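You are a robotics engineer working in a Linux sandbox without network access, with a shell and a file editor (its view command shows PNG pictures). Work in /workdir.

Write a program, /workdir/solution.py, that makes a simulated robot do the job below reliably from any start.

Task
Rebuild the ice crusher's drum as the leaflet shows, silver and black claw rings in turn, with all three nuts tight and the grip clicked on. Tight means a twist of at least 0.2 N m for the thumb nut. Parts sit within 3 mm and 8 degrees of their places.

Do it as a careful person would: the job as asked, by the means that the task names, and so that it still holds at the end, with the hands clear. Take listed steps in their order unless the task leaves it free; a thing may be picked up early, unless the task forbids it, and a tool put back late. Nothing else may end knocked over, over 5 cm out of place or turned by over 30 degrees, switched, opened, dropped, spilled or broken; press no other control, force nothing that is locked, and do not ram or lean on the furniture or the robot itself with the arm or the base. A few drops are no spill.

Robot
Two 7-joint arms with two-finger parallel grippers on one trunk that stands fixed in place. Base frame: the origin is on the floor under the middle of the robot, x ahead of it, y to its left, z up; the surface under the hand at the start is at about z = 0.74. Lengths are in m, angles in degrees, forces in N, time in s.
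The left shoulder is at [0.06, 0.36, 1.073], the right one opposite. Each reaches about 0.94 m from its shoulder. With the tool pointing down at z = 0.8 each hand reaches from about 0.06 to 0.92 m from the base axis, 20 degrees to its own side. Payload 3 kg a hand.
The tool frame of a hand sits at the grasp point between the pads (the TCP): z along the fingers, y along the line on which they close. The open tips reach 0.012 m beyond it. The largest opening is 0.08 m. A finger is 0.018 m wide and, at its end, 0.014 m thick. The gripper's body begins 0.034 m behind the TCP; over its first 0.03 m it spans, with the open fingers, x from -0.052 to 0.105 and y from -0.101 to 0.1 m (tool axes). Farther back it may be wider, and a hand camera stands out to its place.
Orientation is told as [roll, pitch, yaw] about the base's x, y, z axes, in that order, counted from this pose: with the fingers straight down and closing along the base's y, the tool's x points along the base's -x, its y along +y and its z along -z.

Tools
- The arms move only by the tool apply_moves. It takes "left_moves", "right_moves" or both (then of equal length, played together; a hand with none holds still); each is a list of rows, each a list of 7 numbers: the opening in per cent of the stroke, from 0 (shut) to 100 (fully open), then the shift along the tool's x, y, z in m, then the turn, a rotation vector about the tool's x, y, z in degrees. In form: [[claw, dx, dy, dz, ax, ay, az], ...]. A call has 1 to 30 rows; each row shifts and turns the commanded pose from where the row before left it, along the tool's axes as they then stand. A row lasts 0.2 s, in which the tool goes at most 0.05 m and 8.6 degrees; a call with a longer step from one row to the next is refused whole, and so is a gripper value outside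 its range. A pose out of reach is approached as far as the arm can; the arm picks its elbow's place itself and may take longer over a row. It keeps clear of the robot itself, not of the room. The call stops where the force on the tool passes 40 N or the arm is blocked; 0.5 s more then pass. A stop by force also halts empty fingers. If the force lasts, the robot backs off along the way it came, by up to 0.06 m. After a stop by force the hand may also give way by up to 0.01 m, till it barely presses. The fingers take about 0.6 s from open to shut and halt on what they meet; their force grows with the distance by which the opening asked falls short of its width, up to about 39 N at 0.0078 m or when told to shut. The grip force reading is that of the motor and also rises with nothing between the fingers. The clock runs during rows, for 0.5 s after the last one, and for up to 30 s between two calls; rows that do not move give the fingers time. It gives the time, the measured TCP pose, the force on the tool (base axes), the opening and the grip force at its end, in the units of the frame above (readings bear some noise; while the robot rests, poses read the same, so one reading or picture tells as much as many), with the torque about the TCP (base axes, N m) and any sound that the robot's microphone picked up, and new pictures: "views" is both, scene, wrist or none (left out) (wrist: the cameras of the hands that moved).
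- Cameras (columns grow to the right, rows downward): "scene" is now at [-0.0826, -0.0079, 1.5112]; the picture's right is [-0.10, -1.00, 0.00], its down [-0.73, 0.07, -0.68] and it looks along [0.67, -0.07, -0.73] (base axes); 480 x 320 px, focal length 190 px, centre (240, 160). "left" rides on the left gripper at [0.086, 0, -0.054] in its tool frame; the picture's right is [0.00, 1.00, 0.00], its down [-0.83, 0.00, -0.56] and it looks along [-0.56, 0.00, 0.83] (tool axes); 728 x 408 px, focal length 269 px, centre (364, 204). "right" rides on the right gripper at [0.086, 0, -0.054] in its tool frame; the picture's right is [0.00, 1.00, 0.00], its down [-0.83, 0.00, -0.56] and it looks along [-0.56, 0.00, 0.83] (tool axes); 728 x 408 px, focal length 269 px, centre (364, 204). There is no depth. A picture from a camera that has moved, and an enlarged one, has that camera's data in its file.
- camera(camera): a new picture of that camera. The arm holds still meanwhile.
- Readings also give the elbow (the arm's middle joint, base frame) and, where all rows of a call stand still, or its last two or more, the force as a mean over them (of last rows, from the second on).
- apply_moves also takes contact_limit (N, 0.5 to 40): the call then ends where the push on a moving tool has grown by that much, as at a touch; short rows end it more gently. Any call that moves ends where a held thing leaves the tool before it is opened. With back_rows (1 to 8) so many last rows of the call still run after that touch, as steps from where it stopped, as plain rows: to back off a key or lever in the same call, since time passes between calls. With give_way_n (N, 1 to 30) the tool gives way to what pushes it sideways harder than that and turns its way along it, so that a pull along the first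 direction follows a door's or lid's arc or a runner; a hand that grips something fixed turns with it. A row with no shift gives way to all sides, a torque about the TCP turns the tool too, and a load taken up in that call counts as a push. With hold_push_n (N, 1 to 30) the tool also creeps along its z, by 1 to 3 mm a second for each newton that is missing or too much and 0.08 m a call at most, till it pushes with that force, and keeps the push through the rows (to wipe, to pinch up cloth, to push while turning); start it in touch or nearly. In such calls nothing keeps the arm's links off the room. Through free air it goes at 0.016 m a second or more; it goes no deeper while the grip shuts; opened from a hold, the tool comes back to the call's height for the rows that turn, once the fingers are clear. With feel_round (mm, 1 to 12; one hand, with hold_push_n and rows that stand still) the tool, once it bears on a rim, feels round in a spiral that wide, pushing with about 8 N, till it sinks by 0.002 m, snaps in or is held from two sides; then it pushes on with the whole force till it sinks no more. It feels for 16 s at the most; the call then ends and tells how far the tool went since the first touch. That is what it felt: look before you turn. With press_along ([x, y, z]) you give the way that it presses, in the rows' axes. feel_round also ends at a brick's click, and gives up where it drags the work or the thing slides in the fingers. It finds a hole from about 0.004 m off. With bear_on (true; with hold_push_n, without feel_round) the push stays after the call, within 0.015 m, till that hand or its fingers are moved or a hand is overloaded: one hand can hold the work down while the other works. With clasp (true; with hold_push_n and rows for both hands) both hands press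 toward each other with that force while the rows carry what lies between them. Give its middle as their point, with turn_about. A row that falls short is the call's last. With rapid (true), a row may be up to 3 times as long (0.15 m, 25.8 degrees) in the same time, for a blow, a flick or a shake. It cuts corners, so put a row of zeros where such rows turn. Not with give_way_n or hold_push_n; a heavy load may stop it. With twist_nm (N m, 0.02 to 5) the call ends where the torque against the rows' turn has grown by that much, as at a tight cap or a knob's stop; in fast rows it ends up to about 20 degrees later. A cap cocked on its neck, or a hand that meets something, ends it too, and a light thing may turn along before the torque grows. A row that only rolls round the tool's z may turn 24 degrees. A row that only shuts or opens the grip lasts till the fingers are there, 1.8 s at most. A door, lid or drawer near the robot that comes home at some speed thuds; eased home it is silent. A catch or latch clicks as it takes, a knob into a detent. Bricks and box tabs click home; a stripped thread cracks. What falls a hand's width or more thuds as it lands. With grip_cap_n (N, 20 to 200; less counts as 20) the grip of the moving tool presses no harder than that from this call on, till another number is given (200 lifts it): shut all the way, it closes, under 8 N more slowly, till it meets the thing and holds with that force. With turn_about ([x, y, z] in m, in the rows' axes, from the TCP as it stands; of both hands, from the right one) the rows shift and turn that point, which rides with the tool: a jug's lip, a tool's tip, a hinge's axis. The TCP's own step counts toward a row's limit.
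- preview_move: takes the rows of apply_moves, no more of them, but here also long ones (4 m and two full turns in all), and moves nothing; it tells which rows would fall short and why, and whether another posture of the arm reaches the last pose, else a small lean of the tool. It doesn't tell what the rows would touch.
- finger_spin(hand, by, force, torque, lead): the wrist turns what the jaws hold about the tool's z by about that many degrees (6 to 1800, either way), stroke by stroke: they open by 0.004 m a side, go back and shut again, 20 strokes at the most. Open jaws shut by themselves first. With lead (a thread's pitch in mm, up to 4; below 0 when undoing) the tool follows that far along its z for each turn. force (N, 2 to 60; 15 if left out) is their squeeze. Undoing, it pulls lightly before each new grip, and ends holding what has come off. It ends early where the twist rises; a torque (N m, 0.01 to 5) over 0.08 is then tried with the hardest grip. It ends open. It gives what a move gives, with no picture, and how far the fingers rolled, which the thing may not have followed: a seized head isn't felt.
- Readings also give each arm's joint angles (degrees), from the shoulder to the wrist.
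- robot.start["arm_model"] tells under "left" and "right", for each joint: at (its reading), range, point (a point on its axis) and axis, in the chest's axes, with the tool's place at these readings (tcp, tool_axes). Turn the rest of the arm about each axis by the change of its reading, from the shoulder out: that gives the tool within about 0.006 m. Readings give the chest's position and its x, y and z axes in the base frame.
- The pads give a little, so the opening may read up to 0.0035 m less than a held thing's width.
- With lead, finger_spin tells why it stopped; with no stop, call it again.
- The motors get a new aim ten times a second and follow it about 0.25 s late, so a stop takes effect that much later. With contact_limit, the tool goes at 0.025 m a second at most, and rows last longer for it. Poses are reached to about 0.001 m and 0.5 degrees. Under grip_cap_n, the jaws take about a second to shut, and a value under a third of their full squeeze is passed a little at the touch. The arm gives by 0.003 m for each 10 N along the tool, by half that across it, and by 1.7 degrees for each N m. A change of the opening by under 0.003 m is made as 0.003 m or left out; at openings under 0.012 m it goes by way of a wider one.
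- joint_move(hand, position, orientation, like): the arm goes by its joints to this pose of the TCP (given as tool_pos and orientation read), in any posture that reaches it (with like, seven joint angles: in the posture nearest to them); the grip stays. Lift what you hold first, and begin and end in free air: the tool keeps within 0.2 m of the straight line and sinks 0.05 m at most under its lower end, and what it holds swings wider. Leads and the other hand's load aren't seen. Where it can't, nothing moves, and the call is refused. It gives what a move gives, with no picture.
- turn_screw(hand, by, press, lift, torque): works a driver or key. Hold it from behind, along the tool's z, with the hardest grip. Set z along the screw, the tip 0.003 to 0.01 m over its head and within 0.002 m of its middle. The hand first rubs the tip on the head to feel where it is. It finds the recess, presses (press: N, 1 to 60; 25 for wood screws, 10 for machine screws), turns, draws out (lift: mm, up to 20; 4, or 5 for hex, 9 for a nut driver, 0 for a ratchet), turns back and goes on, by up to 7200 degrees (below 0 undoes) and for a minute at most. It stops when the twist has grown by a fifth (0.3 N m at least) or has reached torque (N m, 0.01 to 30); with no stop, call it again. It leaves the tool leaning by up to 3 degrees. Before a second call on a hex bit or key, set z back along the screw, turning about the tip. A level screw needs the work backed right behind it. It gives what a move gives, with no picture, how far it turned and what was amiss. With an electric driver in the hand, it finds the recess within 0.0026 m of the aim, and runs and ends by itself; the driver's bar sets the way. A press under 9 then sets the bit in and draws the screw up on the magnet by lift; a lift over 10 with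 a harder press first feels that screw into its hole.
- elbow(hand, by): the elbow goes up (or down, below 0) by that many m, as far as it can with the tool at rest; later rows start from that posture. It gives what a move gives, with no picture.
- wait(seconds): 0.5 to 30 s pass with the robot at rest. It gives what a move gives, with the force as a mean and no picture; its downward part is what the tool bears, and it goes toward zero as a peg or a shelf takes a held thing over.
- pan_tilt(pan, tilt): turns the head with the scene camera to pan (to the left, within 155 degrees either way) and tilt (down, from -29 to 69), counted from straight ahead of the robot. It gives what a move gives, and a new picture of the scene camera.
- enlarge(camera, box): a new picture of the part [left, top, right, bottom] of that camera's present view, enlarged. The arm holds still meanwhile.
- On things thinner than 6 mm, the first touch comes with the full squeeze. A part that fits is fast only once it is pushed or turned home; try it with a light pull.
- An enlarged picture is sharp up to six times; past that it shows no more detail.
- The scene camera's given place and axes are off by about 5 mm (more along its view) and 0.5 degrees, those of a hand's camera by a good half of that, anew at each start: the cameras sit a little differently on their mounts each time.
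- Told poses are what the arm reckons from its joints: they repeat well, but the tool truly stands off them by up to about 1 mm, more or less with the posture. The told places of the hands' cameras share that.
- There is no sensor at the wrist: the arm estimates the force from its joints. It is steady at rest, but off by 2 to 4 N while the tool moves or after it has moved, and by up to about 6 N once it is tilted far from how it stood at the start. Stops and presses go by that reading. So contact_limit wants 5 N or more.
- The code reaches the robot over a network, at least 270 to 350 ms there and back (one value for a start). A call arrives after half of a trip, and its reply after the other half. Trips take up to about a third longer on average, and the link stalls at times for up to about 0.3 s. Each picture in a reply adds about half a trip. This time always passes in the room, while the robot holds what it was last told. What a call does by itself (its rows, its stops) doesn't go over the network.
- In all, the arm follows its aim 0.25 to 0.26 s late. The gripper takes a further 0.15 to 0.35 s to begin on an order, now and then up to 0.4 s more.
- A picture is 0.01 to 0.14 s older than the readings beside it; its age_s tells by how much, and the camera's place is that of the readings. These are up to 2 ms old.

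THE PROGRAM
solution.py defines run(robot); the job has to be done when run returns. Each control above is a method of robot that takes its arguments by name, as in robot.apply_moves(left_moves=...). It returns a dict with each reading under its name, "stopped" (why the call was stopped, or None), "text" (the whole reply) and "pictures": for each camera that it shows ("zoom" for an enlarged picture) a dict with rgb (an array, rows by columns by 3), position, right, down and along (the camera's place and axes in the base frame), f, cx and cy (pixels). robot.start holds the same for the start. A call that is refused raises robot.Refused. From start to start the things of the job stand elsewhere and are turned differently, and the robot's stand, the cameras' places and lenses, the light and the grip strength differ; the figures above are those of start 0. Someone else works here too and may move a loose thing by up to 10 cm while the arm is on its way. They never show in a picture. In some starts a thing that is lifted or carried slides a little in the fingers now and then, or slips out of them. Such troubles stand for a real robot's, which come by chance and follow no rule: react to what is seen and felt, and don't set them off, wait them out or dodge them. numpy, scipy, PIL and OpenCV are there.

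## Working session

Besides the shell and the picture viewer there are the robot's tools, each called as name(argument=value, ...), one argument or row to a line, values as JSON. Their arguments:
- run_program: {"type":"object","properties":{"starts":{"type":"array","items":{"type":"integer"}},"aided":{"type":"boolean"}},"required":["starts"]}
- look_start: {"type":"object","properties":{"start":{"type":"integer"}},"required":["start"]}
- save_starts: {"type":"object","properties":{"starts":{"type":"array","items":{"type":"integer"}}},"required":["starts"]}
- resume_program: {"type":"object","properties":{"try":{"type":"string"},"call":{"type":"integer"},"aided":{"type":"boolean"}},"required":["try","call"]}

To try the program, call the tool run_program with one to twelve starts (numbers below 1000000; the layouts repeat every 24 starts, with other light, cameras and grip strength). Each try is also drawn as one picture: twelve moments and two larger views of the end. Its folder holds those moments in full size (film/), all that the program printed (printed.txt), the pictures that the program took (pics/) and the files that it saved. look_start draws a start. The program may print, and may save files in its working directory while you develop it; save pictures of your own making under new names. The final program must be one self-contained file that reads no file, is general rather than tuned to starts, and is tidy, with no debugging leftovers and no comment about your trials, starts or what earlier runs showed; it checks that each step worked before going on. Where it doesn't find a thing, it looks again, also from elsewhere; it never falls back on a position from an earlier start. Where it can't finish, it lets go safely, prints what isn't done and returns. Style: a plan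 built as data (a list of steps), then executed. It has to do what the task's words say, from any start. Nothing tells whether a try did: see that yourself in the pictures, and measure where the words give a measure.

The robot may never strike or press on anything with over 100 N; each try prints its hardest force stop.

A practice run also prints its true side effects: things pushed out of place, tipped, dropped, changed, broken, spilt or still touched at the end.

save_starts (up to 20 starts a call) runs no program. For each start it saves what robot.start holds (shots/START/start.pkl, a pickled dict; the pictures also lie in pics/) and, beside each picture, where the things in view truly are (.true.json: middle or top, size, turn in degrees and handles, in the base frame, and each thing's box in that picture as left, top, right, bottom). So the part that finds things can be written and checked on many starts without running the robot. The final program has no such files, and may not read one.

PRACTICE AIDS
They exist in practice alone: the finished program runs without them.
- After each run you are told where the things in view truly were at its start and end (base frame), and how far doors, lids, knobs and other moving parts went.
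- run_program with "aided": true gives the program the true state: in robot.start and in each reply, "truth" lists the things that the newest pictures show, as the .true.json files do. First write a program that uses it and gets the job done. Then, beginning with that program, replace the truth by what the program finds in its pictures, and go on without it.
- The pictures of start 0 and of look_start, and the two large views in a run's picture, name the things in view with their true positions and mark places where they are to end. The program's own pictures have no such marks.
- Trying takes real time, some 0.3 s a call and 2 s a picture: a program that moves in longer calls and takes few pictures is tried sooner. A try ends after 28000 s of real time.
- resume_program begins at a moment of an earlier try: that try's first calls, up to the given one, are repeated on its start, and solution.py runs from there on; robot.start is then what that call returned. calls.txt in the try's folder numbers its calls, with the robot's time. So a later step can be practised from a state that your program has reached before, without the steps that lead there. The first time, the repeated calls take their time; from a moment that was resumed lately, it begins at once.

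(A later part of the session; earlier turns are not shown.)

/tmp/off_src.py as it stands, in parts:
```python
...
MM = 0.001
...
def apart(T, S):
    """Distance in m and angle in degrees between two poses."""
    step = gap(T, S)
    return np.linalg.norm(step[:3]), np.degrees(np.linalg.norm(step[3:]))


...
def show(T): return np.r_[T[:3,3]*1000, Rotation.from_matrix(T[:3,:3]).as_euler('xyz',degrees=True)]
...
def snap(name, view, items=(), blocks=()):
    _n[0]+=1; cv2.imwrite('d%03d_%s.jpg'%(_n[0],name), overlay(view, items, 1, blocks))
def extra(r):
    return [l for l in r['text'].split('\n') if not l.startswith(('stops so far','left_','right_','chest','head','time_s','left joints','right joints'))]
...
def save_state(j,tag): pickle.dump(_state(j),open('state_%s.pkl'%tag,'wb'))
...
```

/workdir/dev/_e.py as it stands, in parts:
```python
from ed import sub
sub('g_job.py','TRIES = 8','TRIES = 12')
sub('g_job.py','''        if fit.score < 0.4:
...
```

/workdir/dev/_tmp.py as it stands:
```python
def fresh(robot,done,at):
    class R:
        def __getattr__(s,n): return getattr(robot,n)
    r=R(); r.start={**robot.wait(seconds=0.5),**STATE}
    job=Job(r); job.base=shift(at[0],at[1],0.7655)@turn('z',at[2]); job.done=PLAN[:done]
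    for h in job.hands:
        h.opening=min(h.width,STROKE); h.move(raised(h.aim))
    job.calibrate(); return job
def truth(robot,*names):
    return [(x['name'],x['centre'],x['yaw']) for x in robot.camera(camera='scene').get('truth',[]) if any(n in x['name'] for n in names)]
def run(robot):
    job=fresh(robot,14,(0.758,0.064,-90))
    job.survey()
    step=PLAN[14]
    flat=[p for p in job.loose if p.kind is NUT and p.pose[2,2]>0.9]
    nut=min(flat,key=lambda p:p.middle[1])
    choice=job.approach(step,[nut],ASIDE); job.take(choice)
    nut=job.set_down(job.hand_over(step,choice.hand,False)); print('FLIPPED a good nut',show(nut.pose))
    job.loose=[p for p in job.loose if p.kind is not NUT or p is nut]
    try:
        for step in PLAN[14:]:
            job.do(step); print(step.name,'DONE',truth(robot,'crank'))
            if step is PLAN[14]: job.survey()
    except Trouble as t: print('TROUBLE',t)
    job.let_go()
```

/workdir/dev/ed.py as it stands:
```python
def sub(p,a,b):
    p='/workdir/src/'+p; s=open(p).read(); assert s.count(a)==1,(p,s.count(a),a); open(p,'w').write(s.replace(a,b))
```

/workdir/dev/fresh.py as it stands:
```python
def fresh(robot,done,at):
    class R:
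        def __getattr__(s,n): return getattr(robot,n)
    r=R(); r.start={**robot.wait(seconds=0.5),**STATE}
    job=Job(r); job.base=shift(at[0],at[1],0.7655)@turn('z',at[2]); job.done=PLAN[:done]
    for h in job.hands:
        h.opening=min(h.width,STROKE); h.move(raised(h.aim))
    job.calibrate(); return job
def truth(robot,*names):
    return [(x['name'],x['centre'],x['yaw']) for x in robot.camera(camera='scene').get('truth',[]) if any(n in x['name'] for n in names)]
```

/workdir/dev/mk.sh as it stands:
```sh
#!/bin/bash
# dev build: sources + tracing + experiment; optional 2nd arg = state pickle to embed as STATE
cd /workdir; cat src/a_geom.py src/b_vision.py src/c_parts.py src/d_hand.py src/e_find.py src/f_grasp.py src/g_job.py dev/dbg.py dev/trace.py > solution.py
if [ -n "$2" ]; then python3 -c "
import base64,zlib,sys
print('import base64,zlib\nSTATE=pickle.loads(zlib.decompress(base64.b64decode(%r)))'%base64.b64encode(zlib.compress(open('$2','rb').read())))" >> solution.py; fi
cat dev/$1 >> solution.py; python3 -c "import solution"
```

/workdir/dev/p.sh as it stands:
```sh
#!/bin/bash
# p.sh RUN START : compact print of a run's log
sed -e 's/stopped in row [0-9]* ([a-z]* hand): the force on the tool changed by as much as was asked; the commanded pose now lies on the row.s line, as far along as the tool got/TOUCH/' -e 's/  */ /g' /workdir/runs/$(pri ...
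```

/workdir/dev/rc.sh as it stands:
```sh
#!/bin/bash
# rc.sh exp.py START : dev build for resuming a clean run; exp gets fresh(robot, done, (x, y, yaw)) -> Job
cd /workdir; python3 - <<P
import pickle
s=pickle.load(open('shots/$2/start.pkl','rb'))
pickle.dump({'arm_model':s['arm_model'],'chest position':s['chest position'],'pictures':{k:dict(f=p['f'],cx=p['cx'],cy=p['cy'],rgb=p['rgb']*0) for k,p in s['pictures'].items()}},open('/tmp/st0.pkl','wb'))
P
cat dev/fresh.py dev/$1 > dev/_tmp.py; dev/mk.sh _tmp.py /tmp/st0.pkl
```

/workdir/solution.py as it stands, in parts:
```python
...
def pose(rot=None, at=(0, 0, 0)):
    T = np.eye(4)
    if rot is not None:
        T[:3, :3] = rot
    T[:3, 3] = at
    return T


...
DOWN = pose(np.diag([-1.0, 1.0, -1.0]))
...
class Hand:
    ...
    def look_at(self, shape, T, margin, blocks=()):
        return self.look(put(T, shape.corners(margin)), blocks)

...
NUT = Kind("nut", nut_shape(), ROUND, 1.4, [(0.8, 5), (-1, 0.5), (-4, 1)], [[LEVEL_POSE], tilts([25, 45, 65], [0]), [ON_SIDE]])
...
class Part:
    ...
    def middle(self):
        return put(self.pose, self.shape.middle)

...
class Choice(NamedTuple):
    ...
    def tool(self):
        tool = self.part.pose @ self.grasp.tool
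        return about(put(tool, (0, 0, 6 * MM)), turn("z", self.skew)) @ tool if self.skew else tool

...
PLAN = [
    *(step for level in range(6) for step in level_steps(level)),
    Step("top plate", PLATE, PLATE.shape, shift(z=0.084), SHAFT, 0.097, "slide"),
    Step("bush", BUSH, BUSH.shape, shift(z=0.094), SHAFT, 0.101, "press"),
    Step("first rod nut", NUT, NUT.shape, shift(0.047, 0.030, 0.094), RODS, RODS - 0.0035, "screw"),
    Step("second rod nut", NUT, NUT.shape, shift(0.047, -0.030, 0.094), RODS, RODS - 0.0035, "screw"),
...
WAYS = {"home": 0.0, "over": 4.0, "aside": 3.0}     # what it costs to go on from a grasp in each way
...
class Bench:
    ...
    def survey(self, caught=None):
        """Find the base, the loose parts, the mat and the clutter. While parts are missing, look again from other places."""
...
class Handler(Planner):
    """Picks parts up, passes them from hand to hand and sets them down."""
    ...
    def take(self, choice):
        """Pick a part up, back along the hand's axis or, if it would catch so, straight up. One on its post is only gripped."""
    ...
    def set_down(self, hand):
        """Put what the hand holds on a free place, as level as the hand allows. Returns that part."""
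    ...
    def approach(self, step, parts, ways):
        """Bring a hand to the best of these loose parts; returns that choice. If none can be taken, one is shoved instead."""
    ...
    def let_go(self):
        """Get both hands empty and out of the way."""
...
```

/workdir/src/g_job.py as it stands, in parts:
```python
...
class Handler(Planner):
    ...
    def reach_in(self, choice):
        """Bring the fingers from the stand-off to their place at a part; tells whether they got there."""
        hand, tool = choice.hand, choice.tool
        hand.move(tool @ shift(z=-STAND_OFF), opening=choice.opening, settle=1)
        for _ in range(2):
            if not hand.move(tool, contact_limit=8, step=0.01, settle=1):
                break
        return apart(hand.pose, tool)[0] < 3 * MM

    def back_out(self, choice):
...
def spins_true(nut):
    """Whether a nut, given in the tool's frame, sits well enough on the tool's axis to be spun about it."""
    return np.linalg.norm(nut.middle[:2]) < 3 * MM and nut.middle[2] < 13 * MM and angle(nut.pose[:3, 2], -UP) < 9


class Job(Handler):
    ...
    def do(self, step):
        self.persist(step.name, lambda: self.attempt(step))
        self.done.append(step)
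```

```bash
cd /workdir; cat src/e_find.py
```

```text
# ---------------------------------------------------------------- finding parts

TABLE, MAT, NEST = 0.740, 0.012, 0.011
CELL, LEVEL, BINS = 1.25 * MM, 4 * MM, 8
SIDES = unit(np.c_[np.vstack([(0.001, 0.0013), ngon(0.45, 8, 20)]), np.ones(9)])
LEVEL_POSE, UPSIDE_DOWN, ON_SIDE = np.eye(4), turn("x", 180), turn("x", 90)


def tilts(degrees, directions):
    return [turn("z", a) @ turn("x", d) @ turn("z", -a) for d in degrees for a in directions]


def propped(period):
    """Every tilt, about 25 degrees apart, for a shape with this symmetry."""
    return [T for d in range(22, 170, 23) for T in tilts([d], np.arange(0, period, 26 / np.sin(np.radians(d))))]


class Stencil:
    """A shape in one lie on a level plane: its pose, some inner points, and the spins that make a difference."""

    def __init__(self, shape, lie, period):
        T = shift(*-put(lie, shape.middle)) @ lie
        self.shape, self.pose = shape, shift(z=-put(T, shape.points)[:, 2].min()) @ T
        inner, period = put(self.pose, shape.bulk), period if abs(lie[2, 2]) > 0.999 else 360
        inner = inner[inner[:, 2] < 25 * MM]
        self.inner = inner[np.linspace(0, len(inner) - 1, 14).astype(int)[1:-1]]
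        self.reach = np.linalg.norm(put(self.pose, shape.points)[:, :2], axis=1).max()
        self.spins = np.linspace(0, period, int(np.ceil(np.radians(period) * self.reach / (2.6 * MM))), endpoint=False)

    @lru_cache(maxsize=None)
    def edges(self, side):
        """Edge points that show from one of the SIDES, and their directions."""
        index = self.shape.outline(put(inv(self.pose), 10 * SIDES[side]))
        points, tangents = put(self.pose, self.shape.points[index]), self.shape.tangents[index] @ self.pose[:3, :3].T
        keep = (np.abs(tangents[:, 2]) < 0.8) & (points[:, 2] < 70 * MM)
        points, directions = points[keep], np.arctan2(tangents[keep, 1], tangents[keep, 0])
        chosen = scattered(np.c_[points / self.reach, np.cos(2 * directions), np.sin(2 * directions)], 48)
        return points[chosen], directions[chosen]


class Kind:
    """A sort of part.

    period is its symmetry about its own axis, lies lists the ways it may rest with the likelier ones first,
    twins are turns that a picture may confuse with the true pose, and tint bounds its colour against the mat's,
    as log2 of red to green, blue to green, and green.
    """

    def __init__(self, name, shape, period, sure, tint, lies, twins=()):
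        self.name, self.shape, self.period, self.sure, self.lies = name, shape, period, sure, [*lies, propped(period)]
        self.tint, self.twins = np.array(tint).T, [LEVEL_POSE, *twins]

    @lru_cache(maxsize=None)
    def stencils(self, stage):
        return [Stencil(self.shape, lie, self.period) for lie in self.lies[stage]]


ROUND, EIGHT_WAYS = 1e-3, range(0, 360, 45)
METAL, TEAL = [(-0.1, 0.6), (-0.6, 0.2), (-1.3, 2)], [(-1.2, -0.1), (-0.4, 0.1), (-3, -0.2)]
SILVER, BLACK = ring_shape(30), ring_shape(0)
STAND = Kind("base", BASE, 360, 1.0, TEAL, [[LEVEL_POSE], [], []],
             [about(BASE.middle, turn("z", a)) for a in (-6, -3, 3, 6, 174, 177, 180, 183, 186)])
PLATE = Kind("top plate", plate_shape(), 360, 1.1, TEAL, [[LEVEL_POSE], tilts([14], EIGHT_WAYS), []])
CRANK = Kind("crank", crank_shape(), 360, 1.05, METAL,
             [[LEVEL_POSE], tilts([9], (90, 270)) + tilts([18], EIGHT_WAYS), tilts([90], (0, 180))])
COMB = Kind("comb", comb_shape(), 360, 1.2, METAL, [[LEVEL_POSE], tilts([18], EIGHT_WAYS), [UPSIDE_DOWN, turn("y", 90)]],
            [turn("z", 180), about((0, 0, 0.007), UPSIDE_DOWN)])
RING = Kind("ring", BLACK, 60, 0.85, [(-0.3, 0.9), (-0.9, 0.5), (-6, 2)],
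            [[LEVEL_POSE], tilts([18], (0, 30)), [UPSIDE_DOWN] + tilts([158], (0, 30))])
NUT = Kind("nut", nut_shape(), ROUND, 1.4, [(0.8, 5), (-1, 0.5), (-4, 1)], [[LEVEL_POSE], tilts([25, 45, 65], [0]), [ON_SIDE]])
NUT_TURNED_OVER = about(NUT.shape.middle, UPSIDE_DOWN)      # its faces look alike, though only one takes the thread
BUSH = Kind("bush", bush_shape(), ROUND, 1.35, [(0, 1.3), (-3, -0.15), (-2.5, 2)],
            [[LEVEL_POSE, UPSIDE_DOWN], tilts([25, 45, 135, 155], [0]), tilts([70, 90], [0])],
            [about((0, 0, 0.002), UPSIDE_DOWN)])
GRIP = Kind("grip", grip_shape(), ROUND, 1.35, [(-0.4, 0.7), (-0.7, 0.4), (-7, -0.6)],
            [[ON_SIDE], tilts([68, 112], [0]), [LEVEL_POSE, UPSIDE_DOWN]], [about((0, 0, 0.02), UPSIDE_DOWN)])


class Sheet:
    """A view's edge directions and colours on level planes at and above a place, less the edges of the given parts."""

    def __init__(self, view, place, extents, parts):
        self.view, self.floor, self.rim = view, place[2], int(0.1 / CELL)
        axes = [middle + np.arange(-extent, extent, CELL) for middle, extent in zip(place, extents)]
        self.spots = np.stack(np.meshgrid(*axes, indexing="ij"), -1)
        self.planes, self.tints, self.side = {}, {}, view.eye - place if max(extents) < 0.2 else UP
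        things = [(part.shape, part.pose) for part in parts] + [(CLEATS, part.pose) for part in parts if part.kind is STAND]
        outlines = [put(T, Edges(shape, T, view, 0, most=2000).points) for shape, T in things]
        self.explained = cv2.GaussianBlur(view.covered(np.vstack([np.zeros((0, 3)), *outlines]), 1), (0, 0), 0.8) * 255

    def pixels(self, level):
        height = np.full((*self.spots.shape[:2], 1), self.floor + level * LEVEL)
        return self.view.project(np.concatenate([self.spots, height], -1))

    def edges(self, level):
        if level not in self.planes:
            pixels = self.pixels(level)
            field = edge_field(sample(self.view.smooth(0.7), pixels), 0.7) * self.view.within(pixels)[..., None]
            known = edge_field(sample(self.explained, pixels), 1.0)
            field *= np.clip(1.3 - 2 * (unit(field) * known).sum(2, keepdims=True), 0, 1).astype(np.float32)
            self.planes[level] = [np.pad((100 * field @ np.float32([np.cos(a), -np.sin(a)])).astype(np.int16), self.rim)
                                  for a in np.arange(BINS) * 2 * np.pi / BINS]
        return self.planes[level]

    def tinted(self, kind):
        if kind not in self.tints:
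            colours = sample(self.view.colours, self.pixels(2))
            fits = ((colours > kind.tint[0]) & (colours < kind.tint[1])).all(2)
            self.tints[kind] = np.pad(200 * (fits.astype(np.int16) - 1), self.rim)
        return self.tints[kind]

    def matches(self, kind, stage, most):
        """The best places, as (score, pose), for this kind in each lie of one stage."""
        rows, columns = self.spots.shape[:2]
        for stencil in kind.stencils(stage):
            best, best_spin = np.zeros((rows, columns), np.int16), np.zeros((rows, columns))
            for spin in stencil.spins:
                points, directions = stencil.edges((put(turn("z", spin), SIDES) @ self.side).argmax())
                cells = np.rint(put(turn("z", spin), np.vstack([points, stencil.inner]))[:, :2] / CELL).astype(int) + self.rim
                bins = np.rint((directions + np.radians(spin)) / np.pi * BINS).astype(int) % BINS
                layers = [self.edges(level)[k] for level, k in zip(np.rint(points[:, 2] / LEVEL).astype(int), bins)]
                layers += [self.tinted(kind)] * len(stencil.inner)
                total = np.zeros_like(best)
                for layer, (i, j) in zip(layers, cells):
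                    total += layer[i:i + rows, j:j + columns]
                best_spin[total > best] = spin
                np.maximum(best, total, out=best)
            for _ in range(most):
                i, j = np.unravel_index(best.argmax(), best.shape)
                if best[i, j] > 700:
                    yield best[i, j] / 4800, shift(*self.spots[i, j], self.floor) @ turn("z", best_spin[i, j]) @ stencil.pose
                cv2.circle(best, (int(j), int(i)), int(12 * MM / CELL), 0, -1)


class Part:
    """A part as it was seen."""

    def __init__(self, kind, T, shape=None, merit=0.0):
        self.kind, self.pose, self.shape, self.merit, self.darkest = kind, T, shape or kind.shape, merit, 0.0

    @property
    def middle(self):
        return put(self.pose, self.shape.middle)

    def shade(self, view):
        """How bright a ring's claws are against the mat."""
        claws = ngon(0.021, 6, 27 + 30 * (self.shape is SILVER)) @ np.eye(2, 3) + 0.004 * UP
        return np.median(sample(view.colours, view.project(put(self.pose, claws)))[:, 2])

    def dye(self, black):
        """Make this a black or a silver ring: their claws stand differently to the bore."""
        shape = BLACK if black else SILVER
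        if self.kind is RING and shape is not self.shape:
            self.pose, self.shape = self.pose @ turn("z", 30), shape

    def points(self):
        return put(self.pose, np.vstack([self.shape.bulk, self.shape.points[::5]]))

    @property
    def foot(self):
        points = put(self.pose, self.shape.points)
        return points[points[:, 2].argmin()]

    def settle(self):
        """Stand the part on the table or on the mat. A round one is spun till its x axis is level."""
        if self.kind is NUT and self.pose[2, 2] < -0.5:
            self.pose = self.pose @ NUT_TURNED_OVER
        foot = self.foot[2]
        if foot < TABLE + MAT + 5 * MM:
            self.pose = shift(z=TABLE + MAT * (foot > TABLE + MAT / 2) - foot) @ self.pose
        if self.kind.period == ROUND:
            across = np.cross(UP, self.pose[:3, 2])
            self.pose = self.pose @ turn("z", heading((across if across @ across > 0.02 else (1, 0, 0)) @ self.pose[:3, :3]))

    def overlaps(self, other):
        if np.linalg.norm(self.middle - other.middle) > self.shape.radius + other.shape.radius:
            return False
        distances = cKDTree(other.points() * (1, 1, 0.4)).query(self.points() * (1, 1, 0.4))[0]
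        cleat = other.kind is STAND and self.middle[2] < other.pose[2, 3] - 2 * MM and (distances < NEST).mean() > 0.7
        return cleat or (distances < 1.8 * MM).mean() > 0.35


def clear_views(views, point):
    """The views that show the point, the nearest first."""
    showing = [view for view in views if view.within(view.project(point), 15) and not view.blocked(point[None])[0]]
    return sorted(showing, key=lambda view: np.linalg.norm(view.eye - point))


def levelled(T, pivot, may_lie=True):
    """T turned about the pivot till its axis is upright or, if it may and that is nearer, level."""
    axis = T[:3, 2]
    aim = unit(axis * (1, 1, 0) if may_lie and abs(axis[2]) < 0.7 else np.copysign(UP, axis[2]))
    return about(pivot, pose(Rotation.align_vectors([aim], [axis])[0].as_matrix())) @ T


def best_lie(shape, starts, views, ranges, reaches):
    """The best fit from any of the starts. A tilted pose has to fit clearly better than a level one."""
    def fitted(T, tilt):
        start = aligned(shape, T, views, ranges, step=reaches[0] / 2.5)
        return Fit(shape, start, views, spread(5, tilt, 6, ranges[2] + 0.4), reaches, most=200)

    free = max((fitted(T, 0.4 if shape is BASE and T is not starts[0] else 7) for T in starts), key=lambda fit: fit.score)
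    level = levelled(free.pose, put(free.pose, shape.middle))
    if apart(level, free.pose)[1] > 16:
        return free
    return max(fitted(level, 0.4), free, key=lambda fit: fit.score - 0.05 * (fit is free))


def three_views(views, point):
    """The nearest view of the point and two from farther off; none if fewer than two show it."""
    showing = clear_views(views, point)
    return [showing[0], *showing[1:5][-2:]] if len(showing) > 1 else []


def resting(part, others):
    """Whether the part lies on the table, on the mat or on one of the others."""
    height = part.foot[2] - TABLE
    touches = (cKDTree(other.points()).query(part.points())[0].min() < 5 * MM for other in others)
    return height > -6 * MM and (height < MAT + 7 * MM or any(touches))


def confirmed(kind, T, likeness, views, others):
    """The part that a match stands for, with its pose fitted to the nearest views; None if they don't bear it out."""
    near = three_views(views, put(T, kind.shape.middle))
    if not near:
        return None
    fit = best_lie(kind.shape, [T @ twin for twin in kind.twins], near, (6, 6, 8), (3, 2, 1.2))
    part = Part(kind, fit.pose, merit=fit.score + likeness - 0.5 * (fit.score < 0.45))
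    if part.foot[2] > TABLE + MAT + 4 * MM:
        part.merit = min(part.merit, 0.0)
    return part if fit.score > 0.36 and part.merit > -1.1 and resting(part, others) else None


def scrutinised(part, views, others):
    """A doubtful part fitted anew, from many tilts, to enlarged views; None if they don't bear it out."""
    def rating(fit):
        return np.mean([Fit(shape, fit.pose, [view], spread(1, 1.5), (1.2, 0.6), most=200).score for view in views])

    shape = part.shape
    starts = [about(part.middle, tilt) @ part.pose @ twin
              for tilt in [LEVEL_POSE, *tilts((20, 42), range(0, 360, 60))] for twin in part.kind.twins]
    fits = [Fit(shape, aligned(shape, T, views, (6, 6, 8), step=1.2), views, spread(5, 10), (4, 2.5, 1.5), most=150) for T in starts]
    fit = best_lie(shape, [max(fits, key=rating).pose], views, (1, 1, 1), (2, 1.2))
    part = Part(part.kind, fit.pose, merit=rating(fit) - 0.42)
    return part if part.merit > 0 and resting(part, others) else None


def searches(views, places):
    """Ever wider searches, each as the stages of lies to try, a penalty, and the views with where to look in them."""
    all_over = [(view, (*put(view.camera, (0, 0, 0.28))[:2], TABLE + MAT / 2), (0.23, 0.28)) for view in views[1::2]]
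    near_by = [(view, place, [0.07 if place[2] > TABLE + 0.03 else 0.13] * 2) for place in places
               for view in clear_views(views, np.r_[place[:2], TABLE + 0.17])[:6:2]]
    return [([0], 0.0, all_over), ([1], 0.05, all_over), ([2], 0.15, all_over), ([0, 1, 2], 0.1, near_by), ([3], 0.2, near_by)]


def best_of(candidates, wanted, known):
    found = []
    for part in sorted(filter(None, candidates), key=lambda p: -p.merit):
        room = sum(other.kind is part.kind for other in found) < wanted.get(part.kind, 0)
        if room and not any(part.overlaps(other) for other in [*found, *known]):
            found.append(part)
    return found


def find_parts(views, wanted, known, earlier, places, look_closer):
    """Up to the wanted number of each kind, apart from the known parts.

    It first looks where the parts were earlier. Odd lies, and the heights of the given places, are tried where needed.
    What stays doubtful is put to the test with look_closer(part, views), which takes these views again, enlarged.
    """
    candidates = [confirmed(part.kind, part.pose @ turn("z", 30 * (part.shape is SILVER)), -0.45, views, [*earlier, *known])
                  for part in earlier if wanted.get(part.kind)]
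    found = best_of(candidates, wanted, known)
    for stages, penalty, regions in searches(views, places):
        sure = [part for part in found if part.merit > 0]
        lacking = {kind: count - sum(part.kind is kind for part in sure) for kind, count in wanted.items()}
        matches = {kind: [] for kind in wanted if lacking[kind]}
        for region in regions if matches else ():
            sheet = Sheet(*region, [*sure, *known])
            for kind, stage in product(matches, stages):
                matches[kind] += sheet.matches(kind, stage, lacking[kind] + 2 + len(stages))
        for kind in matches:
            tried = []
            for likeness, T in sorted(matches[kind], key=lambda match: -match[0]):
                match = Part(kind, T)
                if sum(part.kind is kind for part in sure) == wanted[kind] or len(tried) == 3 * lacking[kind] + 8 * (1 + max(stages)):
                    break
                fresh = sum(np.linalg.norm(match.middle - place) < 0.02 for place in tried) < 3
                if fresh and not any(map(match.overlaps, [*sure, *known])):
                    tried.append(match.middle)
                    candidates.append(confirmed(kind, T, likeness - kind.sure - penalty, views, [*found, *earlier, *known]))
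                    found = best_of(candidates, wanted, known)
                    sure = [part for part in found if part.merit > 0]
    for _ in range(8):
        part = next((part for part in found if part.merit <= 0), None)
        if part is not None:
            candidates = [other for other in candidates if other and not (other.kind is part.kind and other.overlaps(part))]
            close = look_closer(part, three_views(views, part.middle))
            candidates.append(scrutinised(part, close, [other for other in [*found, *known] if other is not part]) if close else None)
            found = best_of(candidates, wanted, known)
    for part in found:
        part.darkest = min(map(part.shade, clear_views(views, part.middle)[:8]), default=0.0)
        part.settle()
    return [part for part in found if part.merit > 0]


def on_blue(view, pixels):
    return (np.abs(sample(view.colours, pixels)) < (0.13, 0.13, 0.9)).all(-1)


def find_mat(views):
    """Points that cover the top of the mat."""
    spots = np.stack(np.meshgrid(np.arange(0.2, 1.1, 2 * MM), np.arange(-0.7, 0.7, 2 * MM), [TABLE + MAT]), -1)[:, :, 0]
    blue, seen = np.zeros(spots.shape[:2]), np.zeros(spots.shape[:2])
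    for view in views:
        pixels = view.project(spots)
        near = view.within(pixels) & (np.linalg.norm(spots - view.eye, axis=2) < 0.46)
        blue += near & on_blue(view, pixels)
        seen += near
    mask = cv2.morphologyEx((blue > 0.5 * seen).astype(np.uint8), cv2.MORPH_OPEN, np.ones((7, 7), np.uint8))
    outlines = cv2.findContours(mask, cv2.RETR_EXTERNAL, cv2.CHAIN_APPROX_SIMPLE)[0]
    if outlines:
        mask[:] = 0
        cv2.fillPoly(mask, [np.rint(cv2.boxPoints(cv2.minAreaRect(max(outlines, key=cv2.contourArea)))).astype(np.int32)], 1)
    return spots[mask > 0]


def stereo(first, second, parts):
    """Points of whatever stands up from the table in two neighbouring views, less the parts and the fingers."""
    if put(inv(first.camera), second.eye)[0] < 0:
        first, second = second, first
    lens = np.array([[first.f, 0, first.centre[0]], [0, first.f, first.centre[1]], [0, 0, 1]])
    between, size = inv(second.camera) @ first.camera, tuple(int(n) for n in first.size)
    *frames, depths = cv2.stereoRectify(lens, None, lens, None, size, between[:3, :3].copy(), between[:3, 3:].copy())[:5]
    maps = [cv2.initUndistortRectifyMap(lens, None, frames[k], frames[k + 2], size, cv2.CV_32FC1) for k in (0, 1)]
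    pair = [cv2.copyMakeBorder(cv2.remap(cv2.GaussianBlur(view.rgb, (0, 0), 0.7), *grid, cv2.INTER_LINEAR),
                               0, 0, 144, 0, cv2.BORDER_CONSTANT) for view, grid in zip((first, second), maps)]
    matcher = cv2.StereoSGBM_create(16, 128, 5, P1=600, P2=3600, disp12MaxDiff=1, uniquenessRatio=15,
                                    speckleWindowSize=50, speckleRange=1, mode=cv2.STEREO_SGBM_MODE_HH)
    disparity = matcher.compute(*pair)[:, 144:].astype(np.float32) / 16
    points = put(first.camera, cv2.reprojectImageTo3D(disparity, depths)[disparity >= 16] @ frames[0])
    points = points[(points[:, 2] > TABLE + MAT + 5 * MM) & (np.linalg.norm(points - first.eye, axis=1) < 0.48)]
    for view in (first, second):
        known = sum(view.covered(np.vstack([put(T, np.vstack([shape.bulk, shape.points])) for shape, T in things]), width)
                    for things, width in ((view.blocks, 25), ([(part.shape, part.pose) for part in parts], 13)))
        points = points[view.within(view.project(points))]
        column, row = view.project(points).astype(int).T
        points = points[known[row, column] == 0]
    return points


def find_clutter(pairs, parts, mat, cell=5 * MM):
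    """Points on everything else that stands on the table. Those on the smooth mat and those afloat are false."""
    seen = [np.unique(np.floor(stereo(*pair, parts) / cell), axis=0, return_counts=True) for pair in pairs]
    clouds = [(cells[counts >= 3] + 0.5) * cell for cells, counts in seen]
    points = np.unique(np.vstack(clouds), axis=0)
    witnesses = sum(cKDTree(cloud).query(points)[0] < 2.5 * cell for cloud in clouds if len(cloud))
    neighbours = cKDTree(points).query_ball_point(points, 4 * cell, return_length=True)
    see_through = sum(view.within(view.project(points)) & on_blue(view, view.project(points)) for view, _ in pairs)
    off_mat = cKDTree(mat[:, :2]).query(points[:, :2])[0] > cell
    points = points[off_mat & (see_through < 2) & ((witnesses >= 2) & (neighbours >= 6) | (neighbours >= 30))]
    tree = cKDTree(points)
    count, thing = connected_components(tree.sparse_distance_matrix(tree, 3 * cell))
    foot, size = np.full(count, np.inf), np.bincount(thing, minlength=count)
    np.minimum.at(foot, thing, points[:, 2] - TABLE)
    return points[((foot < 0.04) | (foot < 0.13) & (size >= 25))[thing]]
```

```bash
cd /workdir; dev/p.sh 38 23 220 | tail -40; ls runs/038_start23 | head; sed -n 410,470p runs/038_start23/calls.txt | cut -c1-220
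```

```text
silver ring 1: the hand was stopped on its way: stopped in row 4 (left hand): the held thing left the tool; the commanded pose is now the measured one
first rod nut: it has not come tight
second rod nut: the hand was stopped on its way: stopped in row 5 (right hand): the held thing left the tool; the commanded pose is now the measured one
thumb nut: the fingers did not get at the nut
thumb nut: the fingers did not get at the nut
thumb nut: there is no way to get at the nut
thumb nut: the fingers did not get at the nut
thumb nut: the fingers did not get at the nut
thumb nut: the fingers did not get at the nut
thumb nut: the fingers did not get at the nut
thumb nut: the fingers did not get at the nut
Stopped: thumb nut failed 8 times. Not done: thumb nut, grip.
calls.txt
film
film.png
pics
printed.txt
solution.py
410 828.8 s enlarge
411 832.5 s apply_moves
412 832.9 s enlarge
413 833.5 s enlarge
414 834.0 s enlarge
415 839.4 s apply_moves
416 839.7 s enlarge
417 840.3 s enlarge
418 840.9 s enlarge
419 845.9 s apply_moves
420 847.7 s apply_moves
421 848.1 s camera
422 849.7 s apply_moves
423 850.0 s camera
424 851.6 s apply_moves
425 852.8 s elbow
426 853.1 s camera
427 854.9 s apply_moves
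428 856.0 s elbow
429 856.4 s camera
430 858.8 s apply_moves
431 859.2 s camera
432 860.9 s apply_moves
433 861.3 s camera
434 862.9 s apply_moves
435 863.3 s camera
436 865.0 s apply_moves
437 865.4 s camera
438 868.4 s apply_moves
439 870.4 s apply_moves
440 870.7 s camera
441 872.3 s apply_moves
442 872.7 s camera
443 874.3 s apply_moves
444 874.6 s camera
445 876.3 s apply_moves
446 876.6 s camera
447 879.1 s apply_moves
448 879.4 s camera
449 881.0 s apply_moves
450 881.4 s camera
451 883.1 s apply_moves
452 883.5 s camera
453 885.8 s apply_moves
454 886.2 s camera
455 917.6 s apply_moves
456 917.9 s enlarge
457 920.5 s apply_moves
458 920.9 s enlarge
459 924.5 s apply_moves
460 928.1 s apply_moves
461 929.5 s elbow
462 929.9 s enlarge
463 934.7 s apply_moves
464 938.1 s apply_moves
465 938.5 s enlarge
466 941.9 s apply_moves
467 945.1 s apply_moves
468 945.5 s enlarge
469 947.1 s apply_moves
470 947.4 s enlarge
```

```bash
cd /workdir; cat > dev/x5.py <<'E'
_bo=Handler.back_out
def _bo2(j,choice):
    h=choice.hand
    print('   BACKOUT',show(h.pose@DOWN),'goal',show(choice.tool@DOWN),'w %.1f'%(h.width*1000),'open %.1f'%(h.opening*1000),h.force,h.joints,' '.join(extra(h.reply))[:200])
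    v=h.look_at(choice.part.shape,choice.part.pose,0.03); snap('backout',v,[(choice.part.shape,choice.part.pose)])
    _bo(j,choice)
Handler.back_out=_bo2
def run(robot):
    job=fresh(robot,14,(0.758,-0.035,-90))
    job.survey()
    print(truth(robot,'nut'))
    for p in job.loose: print(p.kind.name,show(p.pose),p.middle)
    step=PLAN[14]
    for job.tries in range(4):
        far=[p for p in job.loose if p.kind is NUT and p.middle[0]>0.84]
        if not far: print('no far nut'); break
        try:
            choice=job.approach(step,far,WAYS)
            if choice:
                job.take(choice); print('TAKEN',choice.onward); job.set_down(choice.hand); break
        except Trouble as t:
            print('TROUBLE',t); job.let_go(); save_state(job,'t%d'%job.tries)
    job.let_go()
E
dev/rc.sh x5.py 23; wc -l solution.py
```

```text
2327 solution.py
```

resume_program(
  try="038_start23",
  call=420,
  aided=true,
)

```text
start 23: the program ran to its end; ended at 1190 s after 144 calls; force stops 1, the hardest at 43 N; side effects: none; picture: runs/040_start23/film.png
truly, at the start (base frame, m): silver claw ring middle [0.7, 0.26, 0.759], turned 147.0 degrees; comb piece middle [0.581, -0.241, 0.759], turned 125.0 degrees; black claw ring middle [0.554, 0.05, 0.755], turned -7.0 degrees; comb piece middle [0.536, -0.358, 0.747], turned 168.0 degrees; silver claw ring middle [0.881, 0.293, 0.755], turned 28.0 degrees; comb piece middle [0.511, -0.11, 0.747], turned 98.0 degrees; black claw ring middle [0.588, 0.163, 0.759], turned -134.0 degrees; comb piece middle [0.649, -0.327, 0.759], turned 67.0 degrees; silver claw ring middle [0.838, 0.18, 0.759], turned -97.0 degrees; comb piece middle [0.822, -0.259, 0.759], turned -86.0 degrees;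 black claw ring middle [0.722, 0.14, 0.759], turned -16.0 degrees; comb piece middle [0.824, -0.331, 0.759], turned -93.0 degrees; top plate middle [0.813, -0.179, 0.757], turned -90.0 degrees; brass bush middle [0.515, -0.171, 0.751], turned 130.0 degrees; crank arm middle [0.621, 0.004, 0.767], turned -95.0 degrees; thumb nut middle [0.673, -0.122, 0.758], turned -79.0 degrees
truly, at the end (base frame, m): silver claw ring middle [0.758, -0.034, 0.801], turned 30.0 degrees; comb piece middle [0.758, -0.07, 0.801], turned -90.0 degrees; black claw ring middle [0.758, -0.034, 0.815], turned -29.0 degrees; comb piece middle [0.758, -0.07, 0.815], turned -90.0 degrees; silver claw ring middle [0.758, -0.035, 0.829], turned -30.0 degrees; comb piece middle [0.758, -0.07, 0.829], turned -90.0 degrees; black claw ring middle [0.758, -0.035, 0.787], turned -150.0 degrees; comb piece middle [0.758, -0.07, 0.843], turned -90.0 degrees; silver claw ring middle [0.758, -0.035, 0.773], turned -90.0 degrees; comb piece middle [0.758, -0.07, 0.773], turned -90.0 degrees; black claw ring middle [0.758, -0.034, 0.843], turned -30.0 degrees; comb piece middle [0.758, -0.071, 0.787], turned -90.0 degrees; top plate middle [0.758, -0.053, 0.855], turned -90.0 degrees; brass bush middle [0.758, -0.034, 0.862], turned 74.0 degrees; crank arm middle [0.621, 0.004, 0.767], turned -95.0 degrees; thumb nut middle [0.673, -0.122, 0.758], turned -79.0 degrees
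  0.1] w 39.0 TOUCH
   ! r 991s [ 872.3 -282.2  765.8] F [-0.6  0.  -0.1] w 39.0 TOUCH
   BACKOUT [ 872.3 -282.2  765.8   -0.1  -14.7   -2. ] goal [ 873.65 -282.2   761.42    0.    -15.06   -2.16] w 39.0 open 38.7 [-0.6  0.  -0.1] [10.2 68.6 -7.3 59.2  6.6 38.   5.7] stopped in row 2 (right hand): the force on the tool changed by as much as was asked; the commanded pose now lies on the row's line, as far along as the tool got
TROUBLE the fingers did not get at the nut
999s first rod nut: right aside at [ 874. -282.  761.] spin -2 [ -1. -15.] in part [0. 8. 4.] lean 105 skew 0 w 27 open 39 crowd 1.0 
  inspect 0.62 [ 869.49 -281.88  752.21   90.01   -0.47   87.87] 
   ! r 1012s [ 872.6 -281.9  765.7] F [-1.4  0.7 -0.6] w 39.0 TOUCH
   ! short r 1013s [ 874.  -281.8  765.9   -0.2  -15.    -2.1] goal [ 873.42 -282.03  761.43   -0.    -14.99   -2.13] [ 9.8 69.1 -6.6 58.4  5.3 38.1  6.7] 
   BACKOUT [ 874.  -281.8  765.9   -0.2  -15.    -2.1] goal [ 873.42 -282.03  761.43   -0.    -14.99   -2.13] w 39.0 open 38.7 [-3.6  1.1  4.2] [ 9.8 69.1 -6.6 58.4  5.3 38.1  6.7] 
TROUBLE the fingers did not get at the nut
1023s first rod nut: right aside at [ 870. -282.  759.] spin 178 [ -2. -45.] in part [0. 6. 0.] lean 135 skew 0 w 27 open 39 crowd 6.1 
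1023s first rod nut: right shove at [ 864. -265.  768.] spin 10 [ 10. -17.] in part [17. 14. -6.] lean 0 skew 0 w 80 open 80 crowd 0.6 [ 0. 60.  0.]
  inspect 0.58 [ 869.35 -282.17  752.37   90.04   -2.01   86.69] 
   ! r 1038s [ 863.5 -267.1  772.1] F [-1.7  1.   0. ] w 79.4 TOUCH
   ! short r 1040s [ 865.2 -266.4  770.8    6.6  -19.     7.5] goal [ 864.57 -265.35  767.6     7.1   -18.72    7.65] [  9.7  64.9  -5.2  66.7  21.6  31.1 -17.2] 
   BACKOUT [ 865.2 -266.4  770.8    6.6  -19.     7.5] goal [ 864.57 -265.35  767.6     7.1   -18.72    7.65] w 79.4 open 80.0 [-2.2  0.7  5.3] [  9.7  64.9  -5.2  66.7  21.6  31.1 -17.2] 
TROUBLE the fingers did not get at the nut
1051s first rod nut: right aside at [ 873. -280.  763.] spin -1 [-15. -14.] in part [2. 9. 4.] lean 105 skew 0 w 27 open 34 crowd 1.7 
1051s first rod nut: right shove at [ 865. -356.  767.] spin -10 [ -4. -14.] in part [-74.  13.   0.] lean 0 skew 0 w 80 open 80 crowd 0.4 [ 0. 60.  0.]
  inspect 0.54 [ 869.38 -282.05  752.64   89.81    2.68   87.  ] 
  scrutiny nut [ 884. -231.  749.] tilt 67 merit -0.44 -> [ 879. -230.  751.] tilt 88 score 0.50 ok
survey 1157s [758.  -35.  765.5   0.    0.  -90. ] 5 of 5 dark [] 
    NEW nut [195. 122. -12.] tilt 90 m0.08
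```

```bash
cd /workdir; cat runs/040_start23/printed.txt | cut -c1-260 | head -30; ls runs/040_start23; cat dev/mont.py
```

```text
mount left [0.72 0.94 1.74 0.14 0.18 0.12] 0.81
mount right [ 0.07 -3.44 -0.48 -0.12 -0.09 -0.17] 0.80
  scrutiny nut [ 875. -283.  752.] tilt 88 merit -0.65 -> [ 875. -283.  753.] tilt 91 score 0.44 ok
survey 947s [758.  -35.  765.5   0.    0.  -90. ] 5 of 5 dark []
[('thumb nut', [0.673, -0.122, 0.758], -79.0)]
crank [619.06 -32.87 752.07  -0.07   0.34 -94.84] [0.62 0.01 0.77]
nut [ 672.76 -121.03  752.04    0.08   -0.18   -0.  ] [ 0.67 -0.12  0.76]
nut [ 737.18 -182.1   752.01   -0.05   -0.      0.  ] [ 0.74 -0.18  0.76]
grip [758.87  71.88 752.08   0.46  -0.27  -0.  ] [0.76 0.07 0.77]
nut [ 869.33 -282.72  753.73   90.14    0.     88.19] [ 0.88 -0.28  0.75]
978s first rod nut: right aside at [ 873. -283.  761.] spin -2 [ -0. -15.] in part [0. 8. 4.] lean 105 skew 0 w 27 open 39 crowd 1.3 
  inspect 0.61 [ 869.74 -282.06  752.33   89.94    2.08   87.84] 
   ! r 989s [ 871.2 -282.5  765.9] F [-1.   0.8  0.1] w 39.0 TOUCH
   ! r 991s [ 872.3 -282.2  765.8] F [-0.6  0.  -0.1] w 39.0 TOUCH
   BACKOUT [ 872.3 -282.2  765.8   -0.1  -14.7   -2. ] goal [ 873.65 -282.2   761.42    0.    -15.06   -2.16] w 39.0 open 38.7 [-0.6  0.  -0.1] [10.2 68.6 -7.3 59.2  6.6 38.   5.7] stopped in row 2 (right hand): the force on the tool changed by as much as was 
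TROUBLE the fingers did not get at the nut
999s first rod nut: right aside at [ 874. -282.  761.] spin -2 [ -1. -15.] in part [0. 8. 4.] lean 105 skew 0 w 27 open 39 crowd 1.0 
  inspect 0.62 [ 869.49 -281.88  752.21   90.01   -0.47   87.87] 
   ! r 1012s [ 872.6 -281.9  765.7] F [-1.4  0.7 -0.6] w 39.0 TOUCH
   ! short r 1013s [ 874.  -281.8  765.9   -0.2  -15.    -2.1] goal [ 873.42 -282.03  761.43   -0.    -14.99   -2.13] [ 9.8 69.1 -6.6 58.4  5.3 38.1  6.7] 
   BACKOUT [ 874.  -281.8  765.9   -0.2  -15.    -2.1] goal [ 873.42 -282.03  761.43   -0.    -14.99   -2.13] w 39.0 open 38.7 [-3.6  1.1  4.2] [ 9.8 69.1 -6.6 58.4  5.3 38.1  6.7] 
TROUBLE the fingers did not get at the nut
1023s first rod nut: right aside at [ 870. -282.  759.] spin 178 [ -2. -45.] in part [0. 6. 0.] lean 135 skew 0 w 27 open 39 crowd 6.1 
1023s first rod nut: right shove at [ 864. -265.  768.] spin 10 [ 10. -17.] in part [17. 14. -6.] lean 0 skew 0 w 80 open 80 crowd 0.6 [ 0. 60.  0.]
  inspect 0.58 [ 869.35 -282.17  752.37   90.04   -2.01   86.69] 
   ! r 1038s [ 863.5 -267.1  772.1] F [-1.7  1.   0. ] w 79.4 TOUCH
   ! short r 1040s [ 865.2 -266.4  770.8    6.6  -19.     7.5] goal [ 864.57 -265.35  767.6     7.1   -18.72    7.65] [  9.7  64.9  -5.2  66.7  21.6  31.1 -17.2] 
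   BACKOUT [ 865.2 -266.4  770.8    6.6  -19.     7.5] goal [ 864.57 -265.35  767.6     7.1   -18.72    7.65] w 79.4 open 80.0 [-2.2  0.7  5.3] [  9.7  64.9  -5.2  66.7  21.6  31.1 -17.2] 
TROUBLE the fingers did not get at the nut
1051s first rod nut: right aside at [ 873. -280.  763.] spin -1 [-15. -14.] in part [2. 9. 4.] lean 105 skew 0 w 27 open 34 crowd 1.7 
calls.txt
d001_pads.jpg
d002_pads.jpg
d003_views.pkl
d004_close.pkl
d005_scrut.jpg
d006_map.jpg
d007_inspect.jpg
d008_backout.jpg
d009_inspect.jpg
d010_backout.jpg
d011_inspect.jpg
d012_backout.jpg
d013_inspect.jpg
d014_views.pkl
d015_close.pkl
d016_scrut.jpg
d017_map.jpg
film
film.png
pics
printed.txt
solution.py
state_t0.pkl
state_t1.pkl
state_t2.pkl
import cv2,numpy as np,sys
def mont(files,out,cols=2,flip=False,scale=1):
    ims=[cv2.imread(f) if isinstance(f,str) else f for f in files]
    H=max(i.shape[0] for i in ims); W=max(i.shape[1] for i in ims)
    o=[]
    for i in ims:
        if flip: i=i[::-1,::-1]
        c=np.zeros((H,W,3),np.uint8); c[:i.shape[0],:i.shape[1]]=i; o.append(c)
    while len(o)%cols: o.append(np.zeros((H,W,3),np.uint8))
    m=np.vstack([np.hstack(o[i:i+cols]) for i in range(0,len(o),cols)])
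    if scale!=1: m=cv2.resize(m,None,fx=scale,fy=scale,interpolation=cv2.INTER_AREA if scale<1 else cv2.INTER_CUBIC)
    cv2.imwrite(out,m)
if __name__=='__main__':
    a=sys.argv[1:]; flip='-f' in a; a=[x for x in a if x!='-f']
    cols=2; scale=1
    for x in list(a):
        if x.startswith('-c'): cols=int(x[2:]); a.remove(x)
        if x.startswith('-s'): scale=float(x[2:]); a.remove(x)
    mont(a,'/workdir/dev/m.png',cols,flip,scale)
```

```bash
cd /workdir/runs/040_start23; python3 ../../dev/mont.py d007_inspect.jpg d008_backout.jpg d010_backout.jpg d012_backout.jpg d013_inspect.jpg d016_scrut.jpg
```

```text
(no output)
```

View /workdir/dev/m.png

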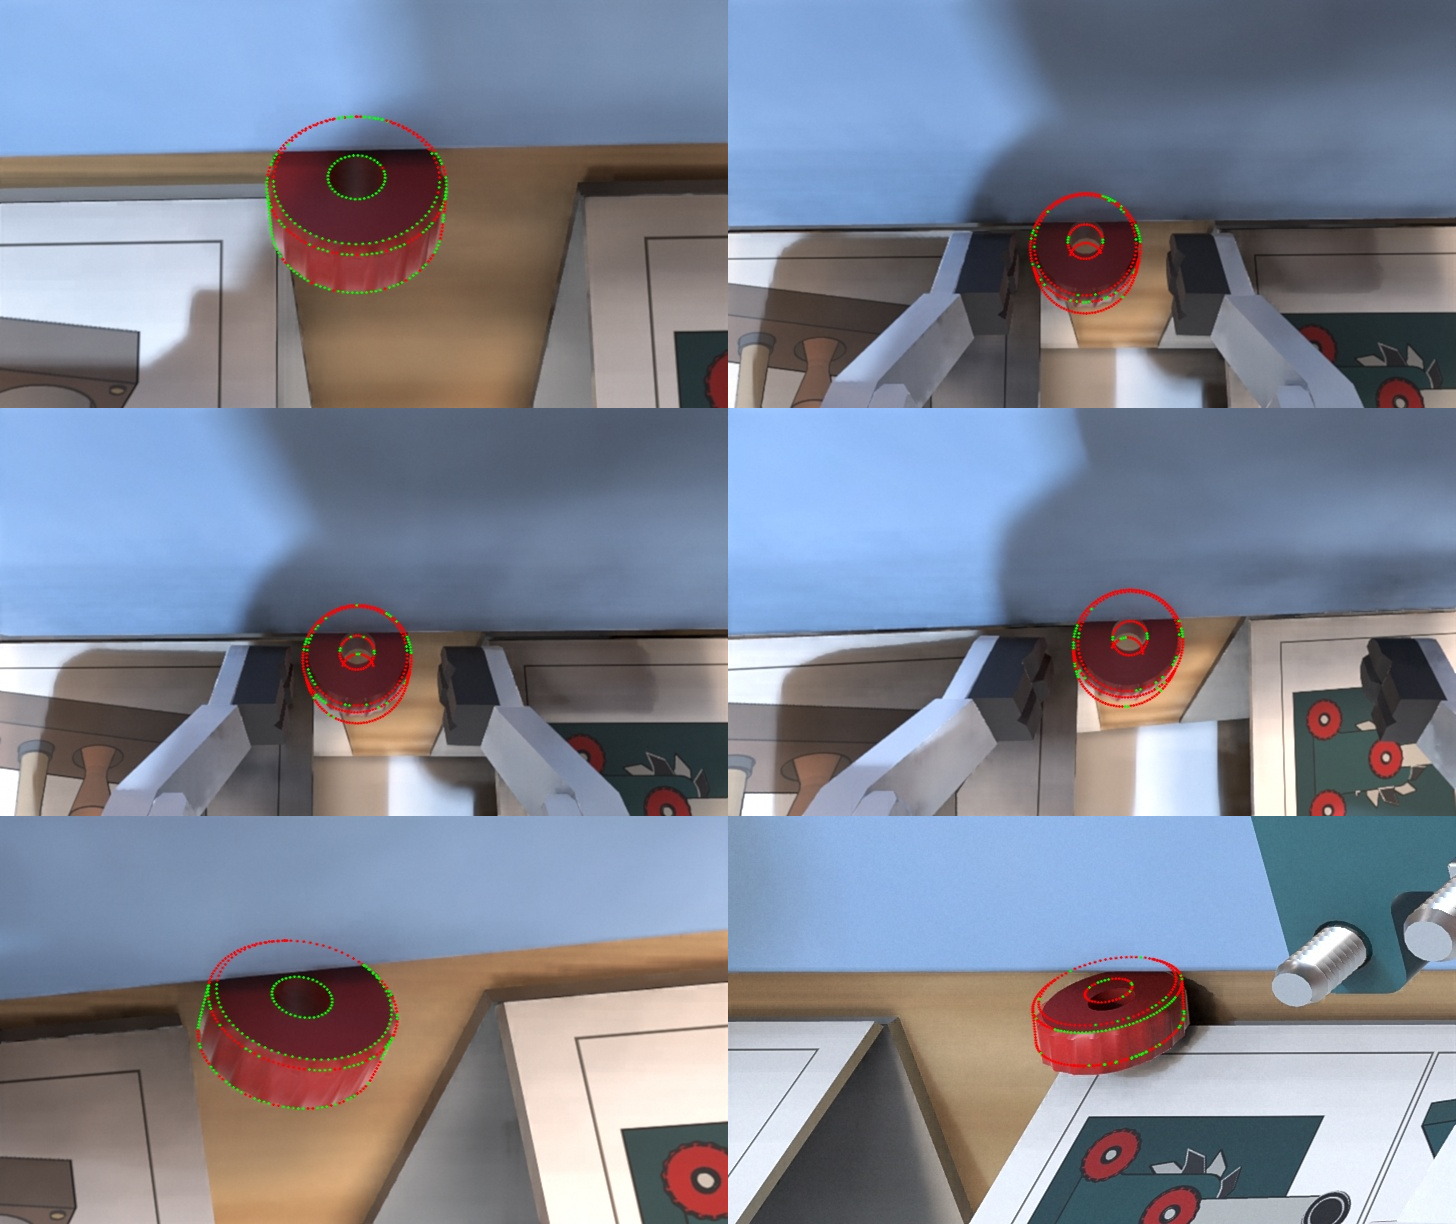

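```bash
cd /workdir/dev; cat > p60.py <<'E'
from ed import sub
sub('g_job.py','''        """Bring the fingers from the stand-off to their place at a part; tells whether they got there."""''','''        """Bring the fingers from the stand-off to their place at a part; tells whether they got there, or after a miss nearly."""''')
sub('g_job.py','''        return apart(hand.pose, tool)[0] < 3 * MM
''','''        return apart(hand.pose, tool)[0] < (6 if self.misses else 3) * MM
''')
sub('g_job.py','''np.linalg.norm(nut.middle[:2]) < 3 * MM''','''np.linalg.norm(nut.middle[:2]) < 3.5 * MM''')
E
python3 p60.py
cat > x5.py <<'E'
_bo=Handler.back_out
def _bo2(j,choice):
    h=choice.hand
    print('   BACKOUT',show(h.pose@DOWN),'goal',show(choice.tool@DOWN),'w %.1f'%(h.width*1000),'open %.1f'%(h.opening*1000),h.force,h.joints,' '.join(extra(h.reply))[:200])
    _bo(j,choice)
Handler.back_out=_bo2
def run(robot):
    job=fresh(robot,14,(0.758,-0.035,-90))
    job.survey()
    step=PLAN[14]
    for job.tries in range(4):
        far=[p for p in job.loose if p.kind is NUT and p.middle[0]>0.84]
        if not far: print('no far nut'); break
        try:
            choice=job.approach(step,far,WAYS)
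            if choice:
                job.take(choice); print('TAKEN',choice.onward); job.set_down(choice.hand); break
        except Trouble as t:
            print('TROUBLE',t); job.let_go(); save_state(job,'t%d'%job.tries)
    try:
        for step in PLAN[14:]:
            job.do(step); print(step.name,'DONE',truth(robot,'crank'))
    except Trouble as t: print('TROUBLE',t)
    job.let_go()
E
cd ..; dev/rc.sh x5.py 23
```

```text
(no output)
```

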